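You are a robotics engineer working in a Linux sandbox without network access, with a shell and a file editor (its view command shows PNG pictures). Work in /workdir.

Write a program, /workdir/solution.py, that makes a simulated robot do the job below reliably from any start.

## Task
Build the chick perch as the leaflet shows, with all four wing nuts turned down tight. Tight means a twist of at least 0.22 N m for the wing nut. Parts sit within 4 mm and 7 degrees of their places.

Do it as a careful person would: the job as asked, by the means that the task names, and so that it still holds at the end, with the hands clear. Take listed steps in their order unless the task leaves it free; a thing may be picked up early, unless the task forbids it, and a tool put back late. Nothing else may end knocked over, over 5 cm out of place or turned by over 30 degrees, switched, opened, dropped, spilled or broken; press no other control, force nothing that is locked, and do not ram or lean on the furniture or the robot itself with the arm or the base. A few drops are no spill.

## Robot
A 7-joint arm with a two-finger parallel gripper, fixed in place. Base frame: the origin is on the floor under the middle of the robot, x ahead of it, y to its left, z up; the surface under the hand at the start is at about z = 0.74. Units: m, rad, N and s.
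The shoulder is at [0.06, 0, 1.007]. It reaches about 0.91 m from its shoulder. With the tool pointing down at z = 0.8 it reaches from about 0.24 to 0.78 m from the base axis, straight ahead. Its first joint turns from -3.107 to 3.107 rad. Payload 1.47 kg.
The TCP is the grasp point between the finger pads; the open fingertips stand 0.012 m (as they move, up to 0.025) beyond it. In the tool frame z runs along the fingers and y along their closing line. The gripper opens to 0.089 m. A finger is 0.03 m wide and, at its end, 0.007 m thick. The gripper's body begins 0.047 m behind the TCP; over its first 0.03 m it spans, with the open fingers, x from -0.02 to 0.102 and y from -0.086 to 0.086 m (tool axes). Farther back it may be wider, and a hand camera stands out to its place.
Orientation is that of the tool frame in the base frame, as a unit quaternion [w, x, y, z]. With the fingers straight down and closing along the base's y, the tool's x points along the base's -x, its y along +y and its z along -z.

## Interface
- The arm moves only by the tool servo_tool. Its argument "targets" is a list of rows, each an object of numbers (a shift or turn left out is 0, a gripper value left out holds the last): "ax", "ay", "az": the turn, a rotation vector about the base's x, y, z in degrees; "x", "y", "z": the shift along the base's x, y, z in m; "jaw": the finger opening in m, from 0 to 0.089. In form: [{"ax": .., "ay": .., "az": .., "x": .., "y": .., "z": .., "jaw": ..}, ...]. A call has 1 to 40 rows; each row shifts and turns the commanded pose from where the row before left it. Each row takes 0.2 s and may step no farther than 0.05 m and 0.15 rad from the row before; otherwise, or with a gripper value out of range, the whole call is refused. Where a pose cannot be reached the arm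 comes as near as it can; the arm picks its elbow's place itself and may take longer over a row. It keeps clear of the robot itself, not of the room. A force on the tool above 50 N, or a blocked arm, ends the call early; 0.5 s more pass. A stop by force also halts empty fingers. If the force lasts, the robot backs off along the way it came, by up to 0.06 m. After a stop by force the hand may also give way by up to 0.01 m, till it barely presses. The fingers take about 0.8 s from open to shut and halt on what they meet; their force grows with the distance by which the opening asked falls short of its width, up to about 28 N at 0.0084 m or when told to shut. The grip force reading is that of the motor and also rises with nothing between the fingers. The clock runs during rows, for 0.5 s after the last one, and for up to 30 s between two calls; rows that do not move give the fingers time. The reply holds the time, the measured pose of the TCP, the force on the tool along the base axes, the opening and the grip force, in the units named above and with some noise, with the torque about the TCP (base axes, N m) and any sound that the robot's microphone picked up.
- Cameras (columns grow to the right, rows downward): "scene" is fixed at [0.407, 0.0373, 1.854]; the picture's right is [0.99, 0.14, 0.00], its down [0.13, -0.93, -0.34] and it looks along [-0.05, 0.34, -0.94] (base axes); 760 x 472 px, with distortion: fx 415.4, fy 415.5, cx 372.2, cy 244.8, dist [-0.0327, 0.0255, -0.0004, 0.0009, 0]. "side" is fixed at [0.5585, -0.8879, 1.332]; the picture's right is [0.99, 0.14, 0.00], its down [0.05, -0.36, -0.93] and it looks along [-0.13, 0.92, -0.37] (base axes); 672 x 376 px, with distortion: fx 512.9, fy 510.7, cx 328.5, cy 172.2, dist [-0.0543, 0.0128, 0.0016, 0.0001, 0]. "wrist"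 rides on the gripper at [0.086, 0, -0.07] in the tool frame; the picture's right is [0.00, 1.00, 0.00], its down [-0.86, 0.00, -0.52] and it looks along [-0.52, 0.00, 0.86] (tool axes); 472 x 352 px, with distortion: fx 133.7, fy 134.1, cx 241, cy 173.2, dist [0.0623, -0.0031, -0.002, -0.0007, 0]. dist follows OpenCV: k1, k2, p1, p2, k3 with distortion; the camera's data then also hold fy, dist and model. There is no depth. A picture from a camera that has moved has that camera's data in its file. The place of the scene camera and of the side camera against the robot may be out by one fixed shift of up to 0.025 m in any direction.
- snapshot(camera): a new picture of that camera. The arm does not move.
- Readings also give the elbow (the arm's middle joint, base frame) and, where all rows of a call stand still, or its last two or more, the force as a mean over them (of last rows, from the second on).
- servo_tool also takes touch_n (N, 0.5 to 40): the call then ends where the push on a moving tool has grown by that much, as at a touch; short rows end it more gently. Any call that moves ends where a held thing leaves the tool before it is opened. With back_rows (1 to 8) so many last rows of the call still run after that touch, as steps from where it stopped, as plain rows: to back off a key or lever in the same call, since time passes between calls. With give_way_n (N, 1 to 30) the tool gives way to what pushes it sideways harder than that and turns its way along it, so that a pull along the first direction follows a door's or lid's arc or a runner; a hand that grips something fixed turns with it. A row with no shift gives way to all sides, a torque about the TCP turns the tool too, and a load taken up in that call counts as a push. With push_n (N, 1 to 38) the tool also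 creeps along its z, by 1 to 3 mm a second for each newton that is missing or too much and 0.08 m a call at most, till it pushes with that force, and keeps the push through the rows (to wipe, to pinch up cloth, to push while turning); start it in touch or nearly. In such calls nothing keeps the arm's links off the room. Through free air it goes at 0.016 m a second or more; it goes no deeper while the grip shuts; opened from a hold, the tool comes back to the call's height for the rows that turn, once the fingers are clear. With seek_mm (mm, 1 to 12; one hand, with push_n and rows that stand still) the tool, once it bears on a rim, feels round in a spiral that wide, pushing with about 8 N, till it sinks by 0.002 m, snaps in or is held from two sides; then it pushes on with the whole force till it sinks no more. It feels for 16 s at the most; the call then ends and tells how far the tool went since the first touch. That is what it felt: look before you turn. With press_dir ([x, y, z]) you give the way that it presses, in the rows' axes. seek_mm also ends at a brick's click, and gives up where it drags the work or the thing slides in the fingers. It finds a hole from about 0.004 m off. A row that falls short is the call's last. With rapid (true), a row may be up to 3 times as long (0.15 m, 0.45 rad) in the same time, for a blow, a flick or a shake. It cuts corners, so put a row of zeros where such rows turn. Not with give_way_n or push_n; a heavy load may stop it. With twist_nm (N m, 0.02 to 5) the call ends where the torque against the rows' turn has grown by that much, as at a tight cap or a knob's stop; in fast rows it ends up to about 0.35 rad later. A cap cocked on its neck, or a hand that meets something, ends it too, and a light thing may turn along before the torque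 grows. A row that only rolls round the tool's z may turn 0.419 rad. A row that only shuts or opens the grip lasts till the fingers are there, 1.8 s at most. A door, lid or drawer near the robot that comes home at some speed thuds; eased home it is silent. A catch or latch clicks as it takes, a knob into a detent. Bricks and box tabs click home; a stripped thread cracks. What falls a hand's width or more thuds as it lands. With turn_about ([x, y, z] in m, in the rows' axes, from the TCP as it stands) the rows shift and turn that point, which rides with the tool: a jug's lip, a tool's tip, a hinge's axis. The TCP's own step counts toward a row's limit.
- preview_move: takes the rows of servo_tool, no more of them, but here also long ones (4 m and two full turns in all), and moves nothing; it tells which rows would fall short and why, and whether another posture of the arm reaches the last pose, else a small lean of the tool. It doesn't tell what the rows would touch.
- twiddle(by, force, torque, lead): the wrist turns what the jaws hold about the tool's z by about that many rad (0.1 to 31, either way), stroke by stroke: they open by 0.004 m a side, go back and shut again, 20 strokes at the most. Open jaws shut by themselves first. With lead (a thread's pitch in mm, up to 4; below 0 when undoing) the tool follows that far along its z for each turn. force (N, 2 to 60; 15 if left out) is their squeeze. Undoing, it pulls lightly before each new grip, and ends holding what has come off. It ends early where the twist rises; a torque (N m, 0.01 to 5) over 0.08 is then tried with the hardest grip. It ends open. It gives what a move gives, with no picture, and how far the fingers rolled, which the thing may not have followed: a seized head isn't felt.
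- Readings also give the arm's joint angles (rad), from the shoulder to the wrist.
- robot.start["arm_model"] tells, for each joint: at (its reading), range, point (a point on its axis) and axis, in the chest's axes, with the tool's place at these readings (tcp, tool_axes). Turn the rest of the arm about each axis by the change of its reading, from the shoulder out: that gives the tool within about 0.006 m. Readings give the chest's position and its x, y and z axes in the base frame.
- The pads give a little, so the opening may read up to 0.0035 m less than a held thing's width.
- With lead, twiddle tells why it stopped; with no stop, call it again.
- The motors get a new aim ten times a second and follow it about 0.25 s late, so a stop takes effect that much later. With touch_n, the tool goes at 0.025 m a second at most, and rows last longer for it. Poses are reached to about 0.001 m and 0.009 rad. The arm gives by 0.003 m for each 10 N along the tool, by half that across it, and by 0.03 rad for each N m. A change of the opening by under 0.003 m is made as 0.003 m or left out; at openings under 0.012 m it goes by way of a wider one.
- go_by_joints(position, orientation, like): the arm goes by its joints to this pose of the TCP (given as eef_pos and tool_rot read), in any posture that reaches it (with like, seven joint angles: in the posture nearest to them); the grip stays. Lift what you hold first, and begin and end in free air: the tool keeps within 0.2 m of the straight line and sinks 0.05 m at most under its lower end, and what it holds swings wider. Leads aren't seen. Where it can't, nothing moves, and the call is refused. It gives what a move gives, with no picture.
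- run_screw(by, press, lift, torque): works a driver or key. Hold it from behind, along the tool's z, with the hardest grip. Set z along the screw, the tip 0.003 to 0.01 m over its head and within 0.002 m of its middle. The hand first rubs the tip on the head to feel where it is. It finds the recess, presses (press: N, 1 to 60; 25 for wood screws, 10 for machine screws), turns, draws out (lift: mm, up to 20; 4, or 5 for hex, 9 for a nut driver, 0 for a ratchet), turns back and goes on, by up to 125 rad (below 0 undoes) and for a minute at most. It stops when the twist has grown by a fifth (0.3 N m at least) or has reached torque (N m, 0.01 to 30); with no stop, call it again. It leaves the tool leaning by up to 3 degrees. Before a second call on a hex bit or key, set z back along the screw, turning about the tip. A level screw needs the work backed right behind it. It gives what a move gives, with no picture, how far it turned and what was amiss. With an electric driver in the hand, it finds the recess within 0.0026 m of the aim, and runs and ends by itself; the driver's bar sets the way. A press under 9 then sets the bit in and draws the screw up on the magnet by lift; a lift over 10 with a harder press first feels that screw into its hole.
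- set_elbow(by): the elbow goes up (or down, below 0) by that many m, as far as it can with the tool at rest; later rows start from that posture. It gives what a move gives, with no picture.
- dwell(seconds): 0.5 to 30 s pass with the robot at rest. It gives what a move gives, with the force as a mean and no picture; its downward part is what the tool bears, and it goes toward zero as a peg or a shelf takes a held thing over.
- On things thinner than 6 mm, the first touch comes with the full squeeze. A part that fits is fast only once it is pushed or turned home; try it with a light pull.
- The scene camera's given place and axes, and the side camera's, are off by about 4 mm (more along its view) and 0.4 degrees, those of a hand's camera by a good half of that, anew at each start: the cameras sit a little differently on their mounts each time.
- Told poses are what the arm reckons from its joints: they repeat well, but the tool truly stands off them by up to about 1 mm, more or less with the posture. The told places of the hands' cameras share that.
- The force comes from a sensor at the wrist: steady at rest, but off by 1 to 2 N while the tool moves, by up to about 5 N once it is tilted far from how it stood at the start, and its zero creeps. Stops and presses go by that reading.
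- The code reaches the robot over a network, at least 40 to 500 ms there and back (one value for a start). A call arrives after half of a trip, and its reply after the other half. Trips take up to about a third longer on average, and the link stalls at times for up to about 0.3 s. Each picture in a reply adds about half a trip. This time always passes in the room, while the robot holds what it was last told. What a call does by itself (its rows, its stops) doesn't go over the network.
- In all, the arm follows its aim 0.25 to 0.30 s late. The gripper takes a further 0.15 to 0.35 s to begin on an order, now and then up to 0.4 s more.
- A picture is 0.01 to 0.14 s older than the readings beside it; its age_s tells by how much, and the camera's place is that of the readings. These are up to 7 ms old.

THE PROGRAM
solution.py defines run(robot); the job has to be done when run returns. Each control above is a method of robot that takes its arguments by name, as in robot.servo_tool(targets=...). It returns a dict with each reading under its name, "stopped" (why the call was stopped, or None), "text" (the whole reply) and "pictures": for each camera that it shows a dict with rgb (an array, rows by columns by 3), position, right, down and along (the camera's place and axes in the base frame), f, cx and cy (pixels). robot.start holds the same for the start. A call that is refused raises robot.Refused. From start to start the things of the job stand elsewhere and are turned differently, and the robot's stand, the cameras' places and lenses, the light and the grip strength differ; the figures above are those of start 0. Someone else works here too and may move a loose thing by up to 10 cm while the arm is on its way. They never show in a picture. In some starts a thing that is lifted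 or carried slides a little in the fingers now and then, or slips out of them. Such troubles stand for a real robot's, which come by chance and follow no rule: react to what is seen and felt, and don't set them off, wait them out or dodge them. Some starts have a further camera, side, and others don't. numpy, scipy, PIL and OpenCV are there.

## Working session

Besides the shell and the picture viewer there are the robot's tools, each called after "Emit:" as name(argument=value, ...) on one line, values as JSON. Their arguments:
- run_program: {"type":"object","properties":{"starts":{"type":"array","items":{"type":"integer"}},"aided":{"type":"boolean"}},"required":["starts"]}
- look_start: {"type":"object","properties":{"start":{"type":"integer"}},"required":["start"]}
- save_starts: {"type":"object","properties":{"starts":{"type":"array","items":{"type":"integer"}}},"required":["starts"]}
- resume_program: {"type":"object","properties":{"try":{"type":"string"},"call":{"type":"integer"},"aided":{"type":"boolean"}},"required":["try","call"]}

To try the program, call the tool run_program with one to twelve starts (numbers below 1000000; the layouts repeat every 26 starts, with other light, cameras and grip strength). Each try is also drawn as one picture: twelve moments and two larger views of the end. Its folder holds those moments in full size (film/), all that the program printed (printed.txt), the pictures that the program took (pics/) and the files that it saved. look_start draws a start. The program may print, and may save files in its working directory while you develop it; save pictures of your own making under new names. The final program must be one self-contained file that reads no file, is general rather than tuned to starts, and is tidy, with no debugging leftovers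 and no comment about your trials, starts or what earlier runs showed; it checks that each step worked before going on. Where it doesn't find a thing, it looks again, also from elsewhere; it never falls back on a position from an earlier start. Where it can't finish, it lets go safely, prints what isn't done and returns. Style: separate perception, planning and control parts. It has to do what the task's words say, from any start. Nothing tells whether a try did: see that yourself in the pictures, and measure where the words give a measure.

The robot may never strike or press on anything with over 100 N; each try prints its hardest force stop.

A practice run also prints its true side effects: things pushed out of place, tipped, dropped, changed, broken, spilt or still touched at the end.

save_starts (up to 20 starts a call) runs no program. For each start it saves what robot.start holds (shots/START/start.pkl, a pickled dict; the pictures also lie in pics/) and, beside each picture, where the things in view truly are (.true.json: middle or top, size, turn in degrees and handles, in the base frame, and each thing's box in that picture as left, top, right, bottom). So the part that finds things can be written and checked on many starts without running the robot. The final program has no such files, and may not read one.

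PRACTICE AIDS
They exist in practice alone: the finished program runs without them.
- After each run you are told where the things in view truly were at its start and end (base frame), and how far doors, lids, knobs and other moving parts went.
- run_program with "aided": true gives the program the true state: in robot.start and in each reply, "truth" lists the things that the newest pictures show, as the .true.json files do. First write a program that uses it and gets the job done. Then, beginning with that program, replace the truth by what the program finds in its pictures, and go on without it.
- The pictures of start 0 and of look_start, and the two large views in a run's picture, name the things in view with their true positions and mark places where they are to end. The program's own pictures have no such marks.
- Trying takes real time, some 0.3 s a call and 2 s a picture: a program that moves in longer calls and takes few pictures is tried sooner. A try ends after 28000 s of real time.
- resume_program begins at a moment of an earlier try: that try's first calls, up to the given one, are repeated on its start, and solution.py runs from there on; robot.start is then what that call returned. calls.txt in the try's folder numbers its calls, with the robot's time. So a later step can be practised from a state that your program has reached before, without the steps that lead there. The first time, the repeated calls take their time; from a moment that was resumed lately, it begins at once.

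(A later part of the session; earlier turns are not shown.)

```bash
cd /workdir/dev; cat src/a_geometry.py src/b_models.py
```

```text
"""Builds the chick perch with one arm and the camera on its hand.

The parts of this file: geometry, models (kit and hand), perception, planning, control, the job.
Poses are 4 x 4 matrices in the robot's base frame; units are m, rad and N.
"""
from collections import namedtuple
from contextlib import suppress
from functools import lru_cache, partial
from heapq import heappop, heappush
from itertools import cycle, product, tee

import cv2
import numpy as np
from scipy import ndimage
from scipy.spatial.transform import Rotation

# ======================================================================================
# Geometry
# ======================================================================================

TABLE = 0.74
SHOULDER = np.array([0.06, 0.0, 1.007])
FULL_REACH = 0.9                        # nothing on the table farther than this from the shoulder can be got at
UP = np.array([0.0, 0.0, 1.0])
DEG = np.pi / 180
inv = np.linalg.inv
norm = np.linalg.norm


def shift(x=0.0, y=0.0, z=0.0):
    pose = np.eye(4)
    pose[:3, 3] = x, y, z
    return pose


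def turn(x=0.0, y=0.0, z=0.0):
    """The pose turned by a rotation vector."""
    pose = np.eye(4)
    pose[:3, :3] = cv2.Rodrigues(np.array([x, y, z], float))[0]
    return pose


def nudge(step):
    """The pose given by three shifts and a rotation vector."""
    return shift(*step[:3]) @ turn(*step[3:])


def apply(pose, points):
    return np.asarray(points) @ pose[:3, :3].T + pose[:3, 3]


def place_of(pose):
    return pose[:3, 3]


def yaw_of(pose):
    return np.arctan2(pose[1, 0], pose[0, 0])


def lean_of(pose):
    """The angle between a pose's z axis and the vertical."""
    return np.arccos(np.clip(pose[2, 2], -1, 1))


def turn_between(start, end):
    return Rotation.from_matrix(end[:3, :3] @ start[:3, :3].T).as_rotvec()


def step_between(start, end):
    return np.r_[place_of(end) - place_of(start), turn_between(start, end)]


def stepped(pose, step):
    return shift(*step[:3]) @ turned_about(pose, place_of(pose), step[3:])


def pieces(step, length=0.045, swing=0.14):
    """A step cut into equal ones that are no longer and turn no farther than given."""
    count = int(max(1, np.ceil(norm(step[:3]) / length), np.ceil(norm(step[3:]) / swing)))
    return [step / count] * count


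def turned_about(pose, point, rotation):
    """The pose turned about a point by a rotation vector in the base's axes."""
    return shift(*point) @ turn(*rotation) @ shift(*-np.asarray(point)) @ pose


def standing(x, y, yaw=0.0, z=TABLE):
    return shift(x, y, z) @ turn(z=yaw)


def spun(pose, twists):
    """A pose turned about its own z axis by each of some numbers of degrees."""
    return [pose @ turn(z=twist * DEG) for twist in twists]


def azimuth(point):
    return np.arctan2(point[1] - SHOULDER[1], point[0] - SHOULDER[0])


def away_at(point):
    """The level direction away from the robot at a point."""
    return turn(z=azimuth(point))[:3, 0]


def hand_down(point, heading, tilt=0.0):
    """A tool pose with the fingers down and the camera towards heading; tilt raises the camera."""
    return standing(point[0], point[1], heading, point[2]) @ turn(y=-tilt) @ turn(x=np.pi)


def way_out(tool):
    """The steepest direction in which open fingers come off what is between them."""
    way = UP - tool[2, 1] * tool[:3, 1]
    return way / norm(way)


def to_polar(tool):
    """A tool pose as radius, azimuth, height, roll from the outward direction and two leans."""
    point = place_of(tool)
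    local = turn(z=-azimuth(point)) @ tool
    axis = np.cross(-UP, local[:3, 2])
    lean = axis * np.arccos(np.clip(-local[2, 2], -1, 1)) / max(norm(axis), 1e-9)
    roll = yaw_of(turn(*-lean) @ local)
    return np.array([norm((point - SHOULDER)[:2]), azimuth(point), point[2], roll, lean[0], lean[1]])


def from_polar(polar):
    radius, bearing, height, roll, lean_x, lean_y = polar
    return (standing(SHOULDER[0], SHOULDER[1], bearing, height) @ shift(radius)
            @ turn(lean_x, lean_y) @ turn(z=roll) @ turn(x=np.pi))


def line(start, end):
    """Evenly spaced poses on the straight way, without its start."""
    steps = pieces(step_between(start, end))
    return [stepped(start, step * (index + 1)) for index, step in enumerate(steps)]
# ======================================================================================
# Models: the kit and the hand
# ======================================================================================

Solid = namedtuple("Solid", "middle half round")
Patch = namedtuple("Patch", "height cue region")


def block(xs, ys, zs, round=False):
    low, high = np.min([xs, ys, zs], axis=1), np.max([xs, ys, zs], axis=1)
    return Solid((low + high) / 2, (high - low) / 2, round)


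def distance_to(solid, points, grounded=False):
    """Signed distance of points from a solid; a grounded one reaches down without end."""
    offset = points - solid.middle
    over = np.abs(offset) - solid.half
    if grounded:
        over[..., 2] = offset[..., 2] - solid.half[2]
    if solid.round:
        over = np.stack([np.hypot(offset[..., 0], offset[..., 1]) - solid.half[0], over[..., 2]], -1)
    return norm(np.maximum(over, 0), axis=-1) + np.minimum(over.max(-1), 0)


def skin(solid, spacing):
    """Points all over a solid's surface."""
    grid = np.stack(np.meshgrid(*[np.linspace(-1, 1, int(np.ceil(2 * half / spacing)) + 1)
                                  for half in solid.half]), -1).reshape(-1, 3)
    grid = grid[np.abs(grid).max(1) == 1]
    if solid.round:
        grid[:, :2] *= (np.abs(grid[:, :2]).max(1) / np.maximum(norm(grid[:, :2], axis=1), 1e-9))[:, None]
    return solid.middle + grid * solid.half


def circle(radius):
    """Outward and tangent unit vectors round a level circle."""
    angles = np.linspace(0, 2 * np.pi, int(max(12, radius / 0.0003)), endpoint=False)
    outward = np.stack([np.cos(angles), np.sin(angles), 0 * angles], 1)
    return outward, np.cross(UP, outward)


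def plate_edges(half, corners):
    """Rows of point, tangent and outward vector along both rims of an upright plate."""
    for face in (-half, half):
        rim = np.insert(np.array(corners), 1, face, axis=1)
        for start, end in zip(rim, rim[1:]):
            count = int(max(1, norm(end - start) / 0.002))
            points = start + (np.arange(count)[:, None] + 0.5) / count * (end - start)
            outward = (points - rim.mean(0)) / 0.02 + [0, 0.3 * np.sign(face), 0]
            yield np.hstack([points, 0 * points + (end - start) / norm(end - start), outward])


class Shape:
    """A kind of thing, with its foot at z = 0.

    blocks are boxes, lathes are (x, y, [(radius, z), ...]) from the bottom up, and holes are (x, y, z, radius).
    plates, as (half thickness, [(x, z), ...]), give the true edges where the blocks only come near them.
    patches tell how it looks from above, and period is the turn after which it looks the same (0: round).
    leans are the turns about its x axis, in degrees, at which it lies still.
    """

    def __init__(self, name, blocks=(), lathes=(), plates=(), holes=(), patches=(), period=0.0, sharp=True, leans=(0,)):
        self.name, self.lathes, self.patches, self.period, self.sharp = name, lathes, patches, period, sharp
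        self.leans = np.array(leans) * DEG
        self.solids = list(blocks)
        for x, y, profile in lathes:
            for (r0, z0), (r1, z1) in zip(profile, profile[1:]):
                if z1 > z0:
                    radius = (r0 + r1) / 2
                    self.solids.append(block((x - radius, x + radius), (y - radius, y + radius), (z0, z1), True))
        self.skins = [skin(solid, 0.008) for solid in self.solids]
        self.skin = np.vstack(self.skins)
        self.core = np.vstack([skin(solid._replace(half=0.7 * solid.half), 0.008) for solid in self.solids])
        self.tops = np.vstack([points[points[:, 2] == points[:, 2].max()]
                               for points in (skin(solid, 0.016) for solid in self.solids)])
        self.height = self.skin[:, 2].max()
        self.radius = norm(self.skin[:, :2], axis=1).max()
        self.middle = self.height / 2 * UP
        self.creases = ([edge for plate in plates for edge in plate_edges(*plate)]
                        or [edge for solid in blocks for edge in self.block_edges(solid)])
        for x, y, z, radius in holes:
            outward, tangent = circle(radius)
            self.creases.append(np.hstack([[x, y, z] + radius * outward, tangent, 0 * outward + (UP if z else -UP)]))

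    def holds(self, points):
        return np.min([distance_to(solid, points) for solid in self.solids], axis=0) < 0

    def block_edges(self, solid):
        for axis in range(3):
            along, side, other = np.roll(np.eye(3), -axis, axis=0)
            count = int(max(2, solid.half[axis] / 0.0015))
            steps = ((np.arange(count) + 0.5) / count * 2 - 1)[:, None]
            for first in (side, -side):
                for second in (other, -other):
                    points = solid.middle + (first + second + steps * along) * solid.half
                    seam = self.holds(points + 2e-4 * (first - second)) | self.holds(points + 2e-4 * (second - first))
                    yield np.hstack([points, 0 * points + along, 0 * points + 0.3 * (first + second)])[~seam]

    def outline(self, eye):
        """Rows of point, tangent and outward vector for the edges that may show from eye."""
        edges = list(self.creases)
        for x, y, profile in self.lathes:
            seen = eye - [x, y, 0]
            closed = np.array([(0, profile[0][1]), *profile, (0, profile[-1][1])], float)
            normals = np.diff(closed, axis=0)[:, ::-1] * [1, -1]
            normals /= norm(normals, axis=1, keepdims=True)
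            for (radius, z), below, above in zip(profile, normals, normals[1:]):
                outward, tangent = circle(radius)
                points = radius * outward + z * UP
                facing = [((seen - points) * (n[0] * outward + n[1] * UP)).sum(1) > 0 for n in (below, above)]
                shows = (facing[0] != facing[1]) | (facing[0] & (below @ above < 0.5) & self.sharp)
                edges.append(np.hstack([points + [x, y, 0], tangent, outward])[shows])
            for (r0, z0), (r1, z1) in zip(profile, profile[1:]):
                cosine = (r0 + (r1 - r0) * (seen[2] - z0) / (z1 - z0)) / norm(seen[:2]) if z1 > z0 else 1
                if abs(cosine) < 1:
                    count = int(max(1, (z1 - z0) / 0.002))
                    steps = (np.arange(count)[:, None] + 0.5) / count
                    for angle in np.arctan2(seen[1], seen[0]) + np.arccos(cosine) * np.array([-1, 1]):
                        outward = np.array([np.cos(angle), np.sin(angle), 0])
                        way = (r1 - r0) * outward + (z1 - z0) * UP
                        points = [x, y, z0] + r0 * outward + steps * way
                        edges.append(np.hstack([points, 0 * points + way / norm(way), 0 * points + outward]))
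        return np.vstack(edges)


def band(inner, outer):
    return lambda x, y: (np.hypot(x, y) >= inner) & (np.hypot(x, y) < outer)


def strips(x_near, x_far, y_near, y_far):
    """A rectangle with its mirror images about both axes."""
    return lambda x, y: (abs(x) >= x_near) & (abs(x) < x_far) & (abs(y) >= y_near) & (abs(y) < y_far)


def area(x_low, x_high, y_far):
    return lambda x, y: (x > x_low) & (x < x_high) & (abs(y) < y_far)


HOLE_Y = 0.125                          # bolts, peg holes and rail holes lie this far from the middle
NOTCH_X, FRONT_X, REAR_X = -0.085, 0.0, 0.085
NOTCH_Z, RUNNER_Z = 0.030, 0.038
RAIL_Z, SPACER_Z = 0.019, 0.045
RAIL_HOLE = 0.0051                      # the radius at its rim
BOLT_TOP = {FRONT_X: 0.1078, REAR_X: 0.1528}
STUB = 0.0165                           # of the cup and the mirror
SOCKET_Z = 0.023                        # the height of their foot in the holder
PEG_HEAD = 0.037                        # the head begins this far above the peg's tip


def rail(name, cue):
    return Shape(name, [block((-0.165, 0.165), (-0.017, 0.017), (0, RAIL_Z))], period=np.pi, leans=(0, 90),
                 holes=[(x, 0, z, RAIL_HOLE) for x in (-HOLE_Y, HOLE_Y) for z in (0, RAIL_Z)],
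                 patches=[Patch(RAIL_Z, cue, strips(0, 0.11, 0, 0.013)),
                          Patch(RAIL_Z, cue, strips(0.135, 0.16, 0, 0.013)),
                          Patch(RAIL_Z, "no " + cue, strips(0, 0.16, 0.021, 0.027)),
                          Patch(RAIL_Z, "no " + cue, strips(0.17, 0.18, 0, 0.013))])


BASE = Shape(
    "base", period=2 * np.pi,
    blocks=[block(xs, (side * 0.0805, side * 0.1695), (0, top)) for side in (-1, 1)
            for xs, top in (((-0.125, -0.103), RUNNER_Z), ((-0.103, -0.067), NOTCH_Z), ((-0.067, 0.125), RUNNER_Z))]
    + [block((-0.002, 0.087), (-0.0805, 0.0805), (0, RUNNER_Z))],
    lathes=[(x, y, [(0.003, RUNNER_Z), (0.003, top)]) for x, top in BOLT_TOP.items() for y in (-HOLE_Y, HOLE_Y)],
    holes=[(NOTCH_X, y, NOTCH_Z, 0.004) for y in (-HOLE_Y, HOLE_Y)],
    patches=[Patch(RUNNER_Z, "pale", strips(0, 0.12, 0.085, 0.165)),
             Patch(RUNNER_Z, "pale", area(0.003, 0.082, 0.08)),
             Patch(RUNNER_Z, "no pale", area(-0.125, -0.008, 0.075)),
             Patch(RUNNER_Z, "no pale", area(0.093, 0.125, 0.075)),
             Patch(RUNNER_Z, "no pale", strips(0.13, 0.15, 0.085, 0.165))])
PALE_RAIL = rail("pale rail", "pale")
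STAINED_RAIL = rail("stained rail", "stain")
RAILS = (PALE_RAIL, STAINED_RAIL)
SPACER = Shape(
    "spacer", leans=(0, 90),
    lathes=[(0, 0, [(0.0175, 0), (0.0175, SPACER_Z)])], holes=[(0, 0, z, 0.0046) for z in (0, SPACER_Z)],
    patches=[Patch(SPACER_Z, "pale", band(0.007, 0.0155)), Patch(SPACER_Z, "no pale", band(0, 0.0035)),
             Patch(SPACER_Z, "no pale", band(0.021, 0.026))])
PEG = Shape(
    "peg", sharp=False, leans=(0, 82),
    lathes=[(0, 0, [(0.0026, 0), (0.0038, 0.0012), (0.0038, PEG_HEAD),
                    (0.0075, PEG_HEAD), (0.0095, 0.043), (0.0095, 0.049), (0.0075, 0.055)])],
    patches=[Patch(0.051, "stain", band(0, 0.007)), Patch(0.051, "no stain", band(0.012, 0.017))])
WING = np.array([(0.01, 0.0008), (0.0185, 0.0105), (0.0194, 0.0175), (0.0164, 0.0206), (0.012, 0.02), (0.0066, 0.0098)])
NUT = Shape(
    "wing nut", period=np.pi, leans=(0, 101, 115, 180),
    lathes=[(0, 0, [(0.009, 0), (0.007, 0.01)])], holes=[(0, 0, 0.01, 0.0036)],
    blocks=[block(side * np.array(xs), (-0.002, 0.002), zs) for side in (-1, 1)
            for xs, zs in (((0.008, 0.0135), (0.005, 0.013)), ((0.012, 0.0192), (0.0115, 0.0204)))],
    plates=[(0.002, WING * [side, 1]) for side in (-1, 1)],
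    patches=[Patch(0.0097, "shine", band(0.0042, 0.0066)), Patch(0.0097, "no shine", band(0, 0.0025)),
             Patch(0.0097, "cloth", strips(0, 0.006, 0.0095, 0.014)),
             Patch(0.0185, "shine", strips(0.01, 0.018, 0, 0.0018)),
             Patch(0.0185, "no shine", strips(0.01, 0.02, 0.0035, 0.007))])
CUP = Shape(
    "cup", sharp=False, leans=(0, 48, 85, 180),
    lathes=[(0, 0, [(0.005, 0), (0.005, STUB), (0.019, STUB), (0.0203, 0.025), (0.0217, 0.034), (0.023, 0.043),
                    (0.021, 0.043), (0.02, 0.036)])],
    patches=[Patch(0.04, "red", band(0, 0.02)), Patch(0.04, "no red", band(0.026, 0.032))])
MIRROR = Shape(                         # its rounded corners make it look a little narrower than it is
    "mirror", period=np.pi, leans=(0, 90),
    blocks=[block((-0.027, 0.027), (-0.006, 0.006), (STUB, 0.087)), block((-0.005, 0.005), (-0.005, 0.005), (0, STUB))],
    patches=[Patch(0.087, "yellow", strips(0, 0.025, 0, 0.004)),
             Patch(0.087, "no yellow", strips(0, 0.025, 0.009, 0.015)),
             Patch(0.087, "no yellow", strips(0.031, 0.037, 0, 0.005))])
SOCKETS = {CUP: shift(0, 0, SOCKET_Z), MIRROR: shift(0, -0.075, SOCKET_Z)}      # where they stand in the holder
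HOLDER = Shape(
    "holder", period=2 * np.pi, blocks=[block((-0.026, 0.026), (-0.1, 0.138), (0, 0.04))],
    patches=[*(Patch(SOCKET_Z + patch.height, patch.cue, patch.region) for patch in CUP.patches),
             Patch(SOCKET_Z + MIRROR.height, "yellow", lambda x, y: (abs(x) < 0.025) & (abs(y + 0.075) < 0.005)),
             Patch(0.04, "no cloth", lambda x, y: (abs(x) < 0.02) & (abs(y - 0.08) < 0.05))])
LEAFLET = Shape(                                                                 # about the middle of its foot
    "leaflet", period=2 * np.pi,
    blocks=[block((0.025 * step - 0.01, 0.2), (-0.225, 0.225), (0, 0.045 * (step + 1))) for step in range(6)],
    patches=[Patch(0.0, "cloth", area(-0.025, -0.005, 0.2)), Patch(0.02, "no cloth", area(0.004, 0.024, 0.21)),
             Patch(0.12, "paper", area(0.045, 0.09, 0.21)),
             Patch(0.06, "no paper", lambda x, y: (abs(x - 0.033) < 0.015) & (abs(abs(y) - 0.24) < 0.015))])
ROBOT_FOOT = Shape("robot", lathes=[(0, 0, [(0.085, 0), (0.085, 0.33)])])

WIDE_OPEN = 0.089
CAMERA = shift(0.086, 0, -0.07)         # the camera's place in the tool frame


def fingertip(gap):
    """How far the fingertips stand beyond the TCP; the fingers swing on a parallel linkage."""
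    return np.sqrt(0.055 ** 2 - (gap / 2 - 0.009035) ** 2) - 0.02984


def finger_solids(gap):
    tip, face = fingertip(gap), gap / 2
    solids = []
    for side in (-1, 1):
        for half_x, inner, outer, near, far in ((0.016, 0, 0.0068, 0, 0.043), (0.009, 0, 0.0135, 0.009, 0.043),
                                                (0.009, -0.003, 0.026, 0.043, 0.056),
                                                (0.009, 0.005, 0.0415, 0.056, 0.08),
                                                (0.013, 0.005, 0.055 - 0.145 * gap, 0.061, 0.09)):
            solids.append(block((-half_x, half_x), (side * (face + inner), side * (face + outer)),
                                (tip - near, tip - far)))
    return solids


BODY = [block((-0.03, 0.03), (-0.054, 0.054), (-0.047, -0.07)),
        block((-0.038, 0.038), (-0.054, 0.054), (-0.07, -0.15)),
        block((-0.06, -0.036), (-0.016, 0.016), (-0.083, -0.122)),
        block((0.072, 0.107), (-0.013, 0.013), (-0.064, -0.1)),
        block((0.035, 0.075), (-0.013, 0.013), (-0.085, -0.125)),
        block((-0.05, 0.05), (-0.05, 0.05), (-0.15, -0.3), True)]
BODY_SKIN = np.vstack([skin(solid, 0.03 if solid.round else 0.012) for solid in BODY])


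@lru_cache(maxsize=None)
def hand_skin(gap):
    return np.vstack([BODY_SKIN] + [skin(solid, 0.006) for solid in finger_solids(gap)])


class Thing:
    """One thing in the room. It is loose until it has been built in."""

    def __init__(self, shape, pose, loose=False):
        self.shape, self.pose, self.loose = shape, pose, loose
        self.lost = False               # its pose is only a guess
        self.astray = False             # it has been lost at some time, or has not gone to its seat
        self.tries = 0                  # how often it has been chosen
        self.shunned = []               # tool poses at which taking it has failed

    @property
    def place(self):
        return place_of(self.pose)

    @property
    def middle(self):
        return apply(self.pose, self.shape.middle)

    @property
    def top(self):
        return apply(self.pose, self.shape.skin)[:, 2].max()

    def lose(self):
        self.lost = self.astray = True


def distances(points, things, far=0.03, grounded=True):
    """For each point, up to far, the distance to the nearest thing; if grounded, what stands reaches to the table."""
    least = np.full(len(points), far)
    for thing in things:
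        local = apply(inv(thing.pose), points)
        upright = grounded and thing.pose[2, 2] > 0.98
        near = (local[:, 2] < thing.shape.height + far) & (np.hypot(*local.T[:2]) < thing.shape.radius + far)
        if near.any():
            gaps = [distance_to(solid, local[near], upright) for solid in thing.shape.solids]
            least[near] = np.min([least[near], *gaps], axis=0)
    return least


class Relief:
    """A map of the heights of things over a floor, each grown by a margin."""

    CELL, REACH = 0.003, 1.3

    def __init__(self, things, floor=TABLE, margin=0.0):
        self.heights = np.full([int(2 * self.REACH / self.CELL)] * 2, floor, np.float32)
        solids = [apply(thing.pose, points) for thing in things for points in thing.shape.skins]
        for points in sorted(solids, key=lambda points: points[:, 2].max()):
            outline, top = cv2.convexHull(self.cells(points)), max(floor, points[:, 2].max() + margin)
            cv2.fillConvexPoly(self.heights, outline, top)
            if margin:
                cv2.polylines(self.heights, [outline], True, top, 2 * round(margin / self.CELL))

    def cells(self, points):
        return np.round((points[..., :2] + self.REACH) / self.CELL).astype(np.int32).clip(0, len(self.heights) - 1)

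    def lack(self, points):
        """How far each point would have to rise to be clear."""
        cells = self.cells(points)
        return self.heights[cells[..., 1], cells[..., 0]] - points[..., 2]
```

```bash
cd /workdir/dev; cat src/e_planning.py
```

```text
# ======================================================================================
# Planning
# ======================================================================================

# A way to hold a kind of part. The hand comes from the part's top, or from so far round to its side; it twists about
# that direction and tilts about its own closing line (degrees). It aims at a height and a station along the part,
# which lie at a depth and an offset in the pads. Skews are further twists and leans that the closing pads straighten
# out. Earlier entries are better.
Hold = namedtuple("Hold", "height twists tilts depths offsets stations skews sides",
                  defaults=[(0.0,), (0.0,), ((0, 0),), (0,)])
Grasp = namedtuple("Grasp", "tool opening grip width cost")

ALL_ROUND, ALONG, ACROSS = tuple(range(0, 360, 15)), (0, 180), (90, 270)
TILTS = (0, 15, -15, 30, -30, 42, 52)
STEEP_TILTS = (-45, -38, -52, -60, 45, -75, 75, -90, 90, -105, 105)
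OVERTURNED_TILTS = (135, -135, 150, -150, 165, -165, 180, 120, -120)
SKEWS = tuple((twist, lean) for lean in (0, 12, -12, 24, -24) for twist in (0, 20, -20))
RAIL_HOLD = Hold(0.011, ALONG, (0, 12, -12, 24), (0.008, 0.005, 0.002), stations=(0.03, 0.0, -0.03))
RAIL_STATIONS = (0.0, -0.05, 0.05, -0.09, 0.09, -0.12, 0.12)
HOLDS = {                               # good for building a part in
    PALE_RAIL: [RAIL_HOLD],
    STAINED_RAIL: [RAIL_HOLD],
    SPACER: [Hold(0.033, ALL_ROUND, TILTS, (0.012, 0.005), (0.0, -0.006))],
    PEG: [Hold(0.046, ALL_ROUND, TILTS, (0.01, 0.005), (0.0, -0.006, 0.006))],
    NUT: [Hold(0.008, ALONG, (0,), (0.005,))],
    CUP: [Hold(0.037, ALL_ROUND, TILTS, (0.01, 0.006))],
    MIRROR: [Hold(0.074, ALONG, TILTS, (0.012,))],
}
ROUGH_HOLDS = {                         # good enough for moving a part to a better place, or standing it up
    **dict.fromkeys(RAILS, [
        RAIL_HOLD._replace(stations=RAIL_STATIONS),
        Hold(RAIL_Z / 2, ALONG, (0, 15, -15), (-0.005, -0.009), stations=RAIL_STATIONS, sides=(90, -90)),
        Hold(RAIL_Z / 2, ALONG, (0, 15, -15), (0.008,), stations=RAIL_STATIONS, sides=(30, -30))]),
    SPACER: [*HOLDS[SPACER],
             Hold(0.034, ACROSS, STEEP_TILTS, (0.012, 0.008, 0.005), (0.0, -0.006)),
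             Hold(SPACER_Z / 2, ALONG, (*TILTS, -42), (0.008, 0.004), (0.0, -0.008, 0.008), skews=SKEWS[:3],
                  sides=(90, -90))],
    PEG: [*HOLDS[PEG],
          Hold(0.046, ACROSS, STEEP_TILTS, (0.006, 0.0045, 0.003), (0.0, -0.006, -0.011, 0.008)),
          Hold(0.012, ACROSS, (90, -90, 70, -70), (0.003,), (0.0, -0.006, 0.006))],
    NUT: [Hold(0.008, ALONG, TILTS, (0.005, 0.002), (0.0, -0.008, 0.008), skews=SKEWS[:3]),
          Hold(0.017, ALONG, TILTS, (0.005,), (0.0, -0.009, 0.009), (-0.012, 0.012), SKEWS),
          Hold(0.016, ACROSS, TILTS, (0.006, 0.003), (0.0, -0.008, 0.008), skews=SKEWS[:3]),
          Hold(0.014, ACROSS, STEEP_TILTS + OVERTURNED_TILTS, (0.004, 0.003), (0.0, -0.0125, 0.0125)),
          Hold(0.005, ALONG, (180, 160, -160), (0.005,), (0.0, -0.008, 0.008), skews=SKEWS[:3]),
          Hold(0.005, ALONG, (0, 20, -20), (0.003, 0.0), (0.0, -0.008, 0.008), sides=(100, -100))],
    CUP: [*HOLDS[CUP],
          Hold(0.033, ACROSS, STEEP_TILTS + OVERTURNED_TILTS, (0.01, 0.006), (0.0, -0.006, 0.006)),
          Hold(0.022, ALL_ROUND, (135, -135, 128, -128, 180, 160, -160), (0.008, 0.004), (0.0, -0.006, 0.006))],
    MIRROR: [*HOLDS[MIRROR],
             Hold(0.06, ACROSS, STEEP_TILTS, (0.004, 0.0015), (0.0, -0.014, 0.014)),
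             Hold(0.03, ACROSS, STEEP_TILTS, (0.004, 0.0015), (0.0, -0.014, 0.014)),
             Hold(0.05, ALONG, (90, -90, 70, -70), (0.0, -0.01))],
}
RIGHTING = 46                           # degrees of lean from which a part that is let go comes to stand by itself
RELEASES = {                            # the leans at which a part may be let go on the table
    **dict.fromkeys(RAILS, (0, 20, 45, 90)),
    SPACER: (0, 20, 90), PEG: (0, 82), NUT: (0, 15, 30, 38, 101, 155), CUP: (0, 48, 85, 100, 180), MIRROR: (0, 90),
}
SPARES = (0.008, 0.005, 0.003)          # room between each open finger and the part
GRID = 0.00104                          # the arm comes to rest in steps of about this length
ROLL_LIMIT = 160 * DEG
STRETCH = 0.644                         # the farthest that the wrist is taken from the shoulder
EASY_REACH = 0.68                       # the fingers can point straight down so far from the shoulder
ROOMY = 0.006                           # more clearance than this is no better for a grasp
TIGHT = 0.0012
TRAVEL_ROOM = 0.015
STRIDE = np.array([0.03, 0.05, 0.03, 0.11, 0.09, 0.09])        # the most that a polar pose changes in one row
RING = ((-0.145, 0), (-0.145, -0.2), (FRONT_X, -0.225), (REAR_X, -0.225), (0.17, -0.2),     # points round the base
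        (0.17, 0), (0.17, 0.2), (REAR_X, 0.225), (FRONT_X, 0.225), (-0.145, 0.2))
ROLLING_ROOM = 0.15                     # a round part that topples may roll so far
HEADROOM = 0.012                        # over the table, and over the parts that may stand on it


def stretch(tool):
    """The way from the shoulder to the wrist for a tool pose."""
    axis = tool[:3, 2]
    flange = place_of(tool) - 0.247 * axis - SHOULDER
    across = flange - (flange @ axis) * axis
    return flange - 0.076 * across / norm(across)


def in_reach(tool):
    wrist = stretch(tool)
    return norm(wrist) <= STRETCH and norm(wrist[:2]) >= 0.13 and abs(to_polar(tool)[3]) <= ROLL_LIMIT


def within_reach(polar):
    """The tool pose for a polar pose, drawn in or pushed out as far as the arm needs."""
    polar = np.array(polar)
    for _ in range(150):
        wrist = stretch(from_polar(polar))
        if norm(wrist) > STRETCH + 0.002:
            polar[0] -= 0.003
        elif norm(wrist[:2]) < 0.129 or polar[0] < 0.19:
            polar[0] += 0.003
        else:
            break
    return from_polar(polar)


def tops_of(things):
    return np.vstack([apply(thing.pose, thing.shape.tops) for thing in things])


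def room(tool, points, things, grounded=True):
    """How far the hand, given as points that ride on the tool, stays from the things; 0 if it meets the table."""
    points = apply(tool, points)
    least = distances(points, things, grounded=grounded).min() if points[:, 2].min() > TABLE + TIGHT else 0.0
    if least > 0:                       # a bolt or a corner could stand in between the points
        tops = apply(inv(tool), tops_of(things))
        tops = tops[norm(tops[:, :2], axis=1) < 0.14]
        least = min(distance_to(solid, tops).min(initial=least) for solid in BODY)
    return least


def clear_above(tool, points, things):
    """The tool pose, raised as far as it takes for the points on it to be clear."""
    for rise in np.arange(0, 0.2, 0.01):
        raised = within_reach(to_polar(shift(z=rise) @ tool))
        if room(raised, points, things) > 0.01:
            break
    return raised


def crowding(clearance):
    return 3 * (max(0.0, ROOMY - clearance) / ROOMY) ** 2


def width_between(pads, thing, breadth):
    """How wide a thing is in a strip of some breadth; pads is the pose of the middle between the fingertips."""
    points = apply(inv(pads) @ thing.pose, thing.shape.skin)
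    return 2 * np.abs(points[(abs(points[:, 0]) < breadth / 2) & (points[:, 2] < 0.001), 1]).max(initial=0.0)


def postures(thing, holds):
    """Cost and pose of the pads for each way of holding that the arm reaches, and their pose once they have closed."""
    for rank, hold in enumerate(holds):
        for side, twist, tilt, (skew, lean), *choices in product(
                hold.sides, hold.twists, hold.tilts, hold.skews,
                *map(enumerate, (hold.depths, hold.offsets, hold.stations))):
            ranks, (depth, offset, station) = zip(*choices)
            aim = thing.pose @ shift(z=hold.height) @ turn(x=side * DEG) @ turn(z=twist * DEG) @ shift(station)
            within = shift(-offset, 0, depth)
            pads = aim @ hand_down((0, 0, 0), skew * DEG, tilt * DEG) @ turn(x=lean * DEG) @ within
            if abs(pads[2, 1]) < 0.6 and pads[2, 2] < -0.55 and in_reach(pads @ shift(z=-0.024)):
                angles = min(abs(tilt), 45) + abs(skew) + 2 * abs(lean) + np.arccos(-pads[2, 2]) / DEG
                cost = angles / 40 + 2 * abs(pads[2, 1]) + 0.4 * (rank + sum(ranks)) + 0.1 * abs(to_polar(pads)[3])
                yield cost, pads, aim @ hand_down((0, 0, 0), 0, tilt * DEG) @ within


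def grasps(thing, holds, things):
    """The clear ways to take a thing that have not failed yet, the best first."""
    ready = []
    for index, (cost, pads, square) in enumerate(sorted(postures(thing, holds), key=lambda posture: posture[0])):
        while ready and ready[0][0] <= cost:
            yield heappop(ready)[2]
        width = round(width_between(square, thing, 0.03), 4)
        back = shift(z=-fingertip(width))
        tool = pads @ back
        if any(norm(tool - failed) < 0.3 for failed in thing.shunned):
            continue
        if (shut := room(tool, hand_skin(round(width, 3)), things)) < TIGHT:
            continue
        stages = (0.0, 0.03) if abs(tool[2, 1]) < 0.12 else (0.0, 0.015, 0.03)
        for spare in SPARES:
            opening = round(width_between(pads, thing, 0.04) + 2 * spare, 3)
            if opening > WIDE_OPEN:
                continue
            clearance = min(room(shift(*out * way_out(tool)) @ tool, hand_skin(opening), things) for out in stages)
            if clearance > TIGHT:
                total = cost + crowding(min(spare, clearance, 2 * shut))
                grasp = Grasp(tool, opening, inv(square @ back) @ thing.pose, width, total)
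                heappush(ready, (total, (index, spare), grasp))
    while ready:
        yield heappop(ready)[2]


def seating(grip, width, seats, things, rise=0.03):
    """Of the poses that a held thing may take from some height above, the one that suits the hand best, or None."""
    options = []
    for seat in seats:
        tool = seat @ inv(grip)
        if tool[2, 2] < -0.55 and in_reach(tool) and in_reach(shift(z=rise) @ tool):
            clearance = room(tool, hand_skin(min(round(width + 2 * SPARES[1], 3), WIDE_OPEN)), things)
            if clearance > TIGHT:
                options.append((crowding(clearance / 2) + 0.1 * abs(to_polar(tool)[3]), len(options), seat))
    return min(options)[2] if options else None


def transfer(options, seats, things, rise=0.03):
    """The first of the grasps from which their thing can also be put onto one of the seats, or None."""
    tried = set()
    for grasp in options:
        kind = tuple(np.round(grasp.grip[:3, 2:] if len(seats) > 4 else grasp.grip[:3], 3).ravel())
        if kind not in tried and seating(grasp.grip, grasp.width, seats, things, rise) is not None:
            return grasp
        tried.add(kind)
    return None


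def direct_grasp(thing, seats, things, rise):
    """The best grasp for building a thing in as it stands, or None."""
    if thing.lost or lean_of(thing.pose) > (4 if thing.shape is not PEG else 35) * DEG:
        return None
    return transfer(grasps(thing, HOLDS[thing.shape], things), seats, things, rise)


def resting_poses(shape, spot):
    """For each lean at which a thing may be let go, the most upright first, its poses on a spot of the table.

    One that stays lying gets its top towards the robot, from where it is the easiest to stand up.
    """
    for lean in RELEASES[shape]:
        poses = []
        for twist, side in product(ALONG if shape in RAILS else ALL_ROUND, {lean, -lean}):
            pose = spot @ turn(z=twist * DEG) @ turn(x=side * DEG) @ shift(*-shape.middle)
            if shape in RAILS or lean < RIGHTING or pose[:3, 2] @ away_at(place_of(spot)) < 0.05:
                poses.append(shift(z=TABLE - apply(pose, shape.skin)[:, 2].min()) @ pose)
        yield poses


def rough_grasp(thing, spot, things):
    """The grasp with which a thing can be left the most upright on a spot, or None."""
    choices = list(resting_poses(thing.shape, spot))
    for seats, options in zip(choices, tee(grasps(thing, ROUGH_HOLDS[thing.shape], things), len(choices))):
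        if (grasp := transfer(options, seats, things)) is not None:
            return grasp
    return None


def elbow_room(points, tops):
    """The room that the hand has, as far as it matters, to lean any way round some points among the tops of things."""
    rises = tops[:, 2] - points[:, 2].min()
    return (norm(points[:, None, :2] - tops[:, :2], axis=2) - 0.8 * rises)[:, rises > 0.005].min(initial=0.07)


def stages(way):
    """Shifts closely spaced along a way, from its end back to its start."""
    return [shift(*share * way) for share in np.linspace(1, 0, int(norm(way) / 0.014) + 2)]


def ways_to_slide(scene, thing):
    """The free ways by which a thing comes to where it can be taken, or at least nearer to that, the best first."""
    things, core = scene.known(thing), apply(thing.pose, thing.shape.core)
    tops, foot = tops_of(things), np.r_[thing.middle[:2], core[:, 2].min()]

    def passable(way):
        swept = np.vstack([apply(stage, core) for stage in stages(way)]) + 0.002 * UP
        return scene.within_table(foot + way) > 0.05 and distances(swept, things, grounded=False).min() > 0

    def openness(way):
        beyond = max(0.0, norm((foot + way - SHOULDER)[:2]) - EASY_REACH)
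        return elbow_room((foot + way)[None], tops) - beyond - 0.1 * norm(way)

    def worth(way):
        """It may turn as it slides, so each of several turns in which it could be taken counts."""
        ends = (Thing(thing.shape, shift(*way) @ turned_about(thing.pose, foot, twist * UP)) for twist in (-1, 0, 1))
        return sum(any(grasps(end, ROUGH_HOLDS[end.shape], things)) for end in ends) + openness(way) - openness(0 * UP)

    ways = (length * turn(z=bearing * DEG)[:3, 0] for length, bearing in product((0.035, 0.06, 0.1), ALL_ROUND))
    rated = sorted(((worth(way), way) for way in ways if passable(way)), key=lambda pair: -pair[0])
    return [way for value, way in rated if value > 0]


def finger_stances():
    """Turns of the tool, the steepest first, each with the points of its shut fingertips that are the lowest."""
    stances = []
    for tilt, lean, heading in product((0, 12, -12, 25, -25, 40, -40, 52, -52), (0, 20, -20, 40, -40), ALL_ROUND):
        tool = hand_down((0, 0, 0), heading * DEG) @ turn(x=lean * DEG) @ turn(y=tilt * DEG)
        if tool[2, 2] < -0.55:
            fingers = apply(tool, hand_skin(0.0)[len(BODY_SKIN):])
            stances.append((tool, fingers[fingers[:, 2] < fingers[:, 2].min() + 0.012]))
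    return sorted(stances, key=lambda stance: stance[0][2, 2])


def behind(points, way, tool, tips):
    """The tool, moved so that its fingertips stand just behind some points and just over the lowest of them."""
    axes = turn(z=np.arctan2(way[1], way[0]))[:3, :3]
    points, tips = points @ axes, tips @ axes
    return shift(*axes @ [points[:, 0].min() - tips[:, 0].max() - 0.004, points[:, 1].mean() - tips[:, 1].mean(),
                          points[:, 2].min() - tips[:, 2].min() + 0.003]) @ tool


def on_top(points, _, tool, tips):
    """The tool, moved so that its fingertips rest on the highest of some points."""
    top, tip = (rows[abs(rows[:, 2] - end) < 0.002].mean(0) for rows, end in ((points, points[:, 2].max()),
                                                                              (tips, tips[:, 2].min())))
    return shift(*top - tip) @ tool


def drag(scene, thing):
    """For sliding a thing with shut fingers: their pose, their way and whether they press on it; or None.

    Where they cannot get at the whole of it, they work on one of its ends.
    """
    things, fingers, stances = scene.known(thing), hand_skin(0.0), finger_stances()
    skin = thing.shape.skin
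    lengthwise = (skin - thing.shape.middle)[:, np.argmax(np.ptp(skin, axis=0))]
    stretches = [apply(thing.pose, rows) for rows in (skin, skin[lengthwise < 0], skin[lengthwise > 0])]

    def clear(poses, obstacles, grounded=False):
        return all(in_reach(pose) and room(pose, fingers, obstacles, grounded) > 2 * TIGHT for pose in poses)

    @lru_cache(maxsize=None)
    def accessible(entries, past_it):
        outer, *inner = way_in(tool := np.reshape(entries, (4, 4)))
        return clear([tool, *inner[::-1]], things + [thing] * past_it) and clear([outer], things, grounded=True)

    for points, placing, way, stance in product(stretches, (behind, on_top), ways_to_slide(scene, thing), stances):
        tool = placing(points, way, *stance)
        if (accessible(tuple(tool.flat), placing is behind)
                and clear((stage @ tool for stage in stages(way)), things)
                and accessible(tuple((shift(*way) @ tool).flat), False)):
            return tool, way, placing is on_top
    return None


def way_in(tool):
    """Poses that lead along the fingers to just over a tool pose."""
    return [shift(z=0.008) @ tool @ shift(z=-back) for back in (0.06, 0.04, 0.02, 0.0)]


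def along(corners, count):
    """Evenly timed radii and azimuths on a way by corners."""
    marks = np.cumsum(np.r_[0, abs(np.diff(corners, axis=0) / STRIDE[:2]).max(1)])
    return np.stack([np.interp(np.linspace(0, marks[-1], count), marks, column) for column in corners.T], 1)


def route(scene, start, end):
    """The corners by which to carry a small part: round the perch rather than over it, where a fall does most harm."""
    rails = [thing for thing in scene.built if thing.shape is STAINED_RAIL]
    posts = (scene.base.pose @ shift(*at) @ turn(x=np.pi) for at in RING)
    first, *ring, last = (to_polar(pose)[:2] for pose in (start, *posts, end))

    def harm(corners):
        radii, bearings = along(np.array([first, *corners, last]), 80).T
        points = np.c_[SHOULDER[:2] + radii[:, None] * np.c_[np.cos(bearings), np.sin(bearings)], 0 * radii + TABLE]
        weights = (1 + 15 * ramp(distances(points, rails, 0.07), 0.07, 0.03)
                   + 2 * ramp(distances(points, scene.things), 0.03, 0.01)
                   + 40 * ramp(scene.within_table(points), 0.075, 0.02) + 40 * (abs(radii - 0.46) > 0.26))
        return weights[1:] @ norm(np.diff(points, axis=0), axis=1)

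    return min(([ring[(entry + sense * step) % len(ring)] for step in range(count)]
                for count, entry, sense in product(range(6 if rails else 1), range(len(ring)), (1, -1))), key=harm)


def carrying_height(things):
    """The least height that is clear of the loose parts on the table, wherever someone may have put them."""
    heights = [thing.shape.height for thing in things if thing.loose and (thing.astray or thing.shape not in SOCKETS)]
    return TABLE + max(heights, default=0.0) + HEADROOM


def travel(start, end, points, things, low, by=()):
    """A clear way for points on the tool: up, round the robot or by some corners, and down, as lists of poses.

    A low way is for a load: it keeps just over the loose parts, and rises only where something stands higher.
    """
    def count(first, last):
        return int(np.ceil(abs(last - first) / STRIDE[:len(first)] - 0.05).max())

    def leg(first, last):
        return [within_reach(polar) for polar in np.linspace(first, last, count(first, last) + 1)[1:]]

    first, last, fine = to_polar(start), to_polar(end), 4
    relief = Relief(things, carrying_height(things), TRAVEL_ROOM)
    corners = np.array([first[:2], *by, last[:2]])
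    polars = np.linspace(first, last, fine * max(1, count(first, last), sum(map(count, corners, corners[1:]))) + 1)
    polars[:, :2] = along(corners, len(polars))
    apart = abs(np.subtract.outer(*[np.arange(len(polars))] * 2)) / fine
    needs = np.full(len(polars), TABLE if low else max(first[2], last[2]))
    needs[[0, -1]] = np.maximum(needs[0], (first[2], last[2]))
    for _ in range(6):
        polars[:, 2] = np.minimum((needs - 0.025 * np.maximum(apart - 1, 0)).max(1), 1.17)
        lacks = np.array([relief.lack(apply(within_reach(polar), points)).max() for polar in polars])
        if lacks.max() < 0.001:
            break
        needs = np.where(lacks > 0, np.maximum(needs, polars[:, 2] + lacks), needs)
    legs = [leg(first, polars[0]), [within_reach(polar) for polar in polars[fine::fine]], leg(polars[-1], last)]
    legs = [poses for poses in legs if poses]
    legs[-1][-1] = end
    return legs


def viewpoint(eye, points, things):
    """A clear tool pose that brings the camera as near as may be to eye, or None."""
    options = []
    tilts = (28, 10) if eye[2] > TABLE + 0.22 else (10, 28)
    for tilt, roll in product(tilts, (0, -45, 45, -90, 90)):
        wish = hand_down(eye, azimuth(eye) + roll * DEG, tilt * DEG) @ inv(CAMERA)
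        for rise in np.arange(0, 0.2, 0.02):
            tool = within_reach(to_polar(shift(z=rise) @ wish))
            if room(tool, points, things) > TRAVEL_ROOM:
                miss = norm(place_of(tool @ CAMERA) - eye)
                options.append((miss + 0.0002 * abs(roll) + 0.0005 * abs(tilt - tilts[0]), len(options), tool))
                break
        if options and min(options)[0] < 0.006:
            break
    return min(options)[2] if options else None


def survey_eyes(scene, height, spacing=0.17):
    """Places for the camera that cover the table as far as the arm reaches, to and fro."""
    eyes = []
    for lap, radius in enumerate((0.31, 0.47, 0.63, 0.78)):
        for bearing in np.arange(-1.4, 2.8, spacing / radius)[::(-1) ** lap]:
            eye = np.array([*SHOULDER[:2] + radius * np.array([np.cos(bearing), np.sin(bearing)]), TABLE + height])
            if scene.within_table(eye) > -0.01 and distances(eye[None] - 0.2 * UP, scene.things, 0.1)[0] > -0.02:
                eyes.append(eye)
    return eyes


def hunting_grounds(scene, start, spacing=0.26):
    """Points to search round for a lost thing: where it was, and then all over the table, the nearest first."""
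    frame, half = scene.table
    steps = [((np.arange(count) + 0.5) / count * 2 - 1) * size
             for size, count in zip(half, np.round(2 * half / spacing))]
    points = [apply(frame, [x, y, 0]) for x, y in product(*steps)]
    return [start, *sorted((point for point in points if norm((point - SHOULDER)[:2]) < FULL_REACH),
                           key=lambda point: norm(point - start))]


def free_spot(scene, thing):
    """An upright pose for a thing where it touches nothing, and the hand reaches it well and has room to lean."""
    things, twists = scene.known(thing), np.arange(0, 180, 20 if thing.shape in RAILS else 180) * DEG
    spots = [standing(*SHOULDER[:2], bearing) @ standing(radius, 0, twist, 0)
             for radius, bearing, twist in product(np.arange(0.32, 0.63, 0.02), np.arange(-1.4, 2.8, 0.04), twists)]
    spine, tops = np.linspace(-1, 1, 15)[:, None] * [thing.shape.radius, 0, 0], tops_of(things)
    lines = np.array([apply(spot, spine) for spot in spots])
    gaps = distances(lines.reshape(-1, 3) + 0.005 * UP, things, 0.04).reshape(len(spots), -1).min(1)
    margins = np.minimum(gaps, scene.within_table(lines).min(1) - 0.02)

    def worth(index):
        place = place_of(spots[index])
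        inland = min(scene.within_table(place), ROLLING_ROOM) * (thing.shape.period == 0)
        return (elbow_room(lines[index], tops) + 0.35 * inland - 0.02 * norm((place - thing.middle)[:2])
                - 0.1 * abs(norm((place - SHOULDER)[:2]) - 0.48))

    return spots[max(np.flatnonzero(margins > margins.max() - 0.002), key=worth)]


def spiral(reach):
    """Steps on the arm's grid round a middle, the nearest first."""
    square = product(range(-reach, reach + 1), repeat=2)
    steps = [np.array(step, float) for step in square if 0 < norm(step) < reach + 0.5]
    return sorted(steps, key=lambda step: (norm(step), np.arctan2(*step)))


def probes(aim):
    """Poses at and round an aim at which to feel for the way in."""
    return (shift(*step * GRID) @ aim for step in [np.zeros(2), *spiral(3)])
```

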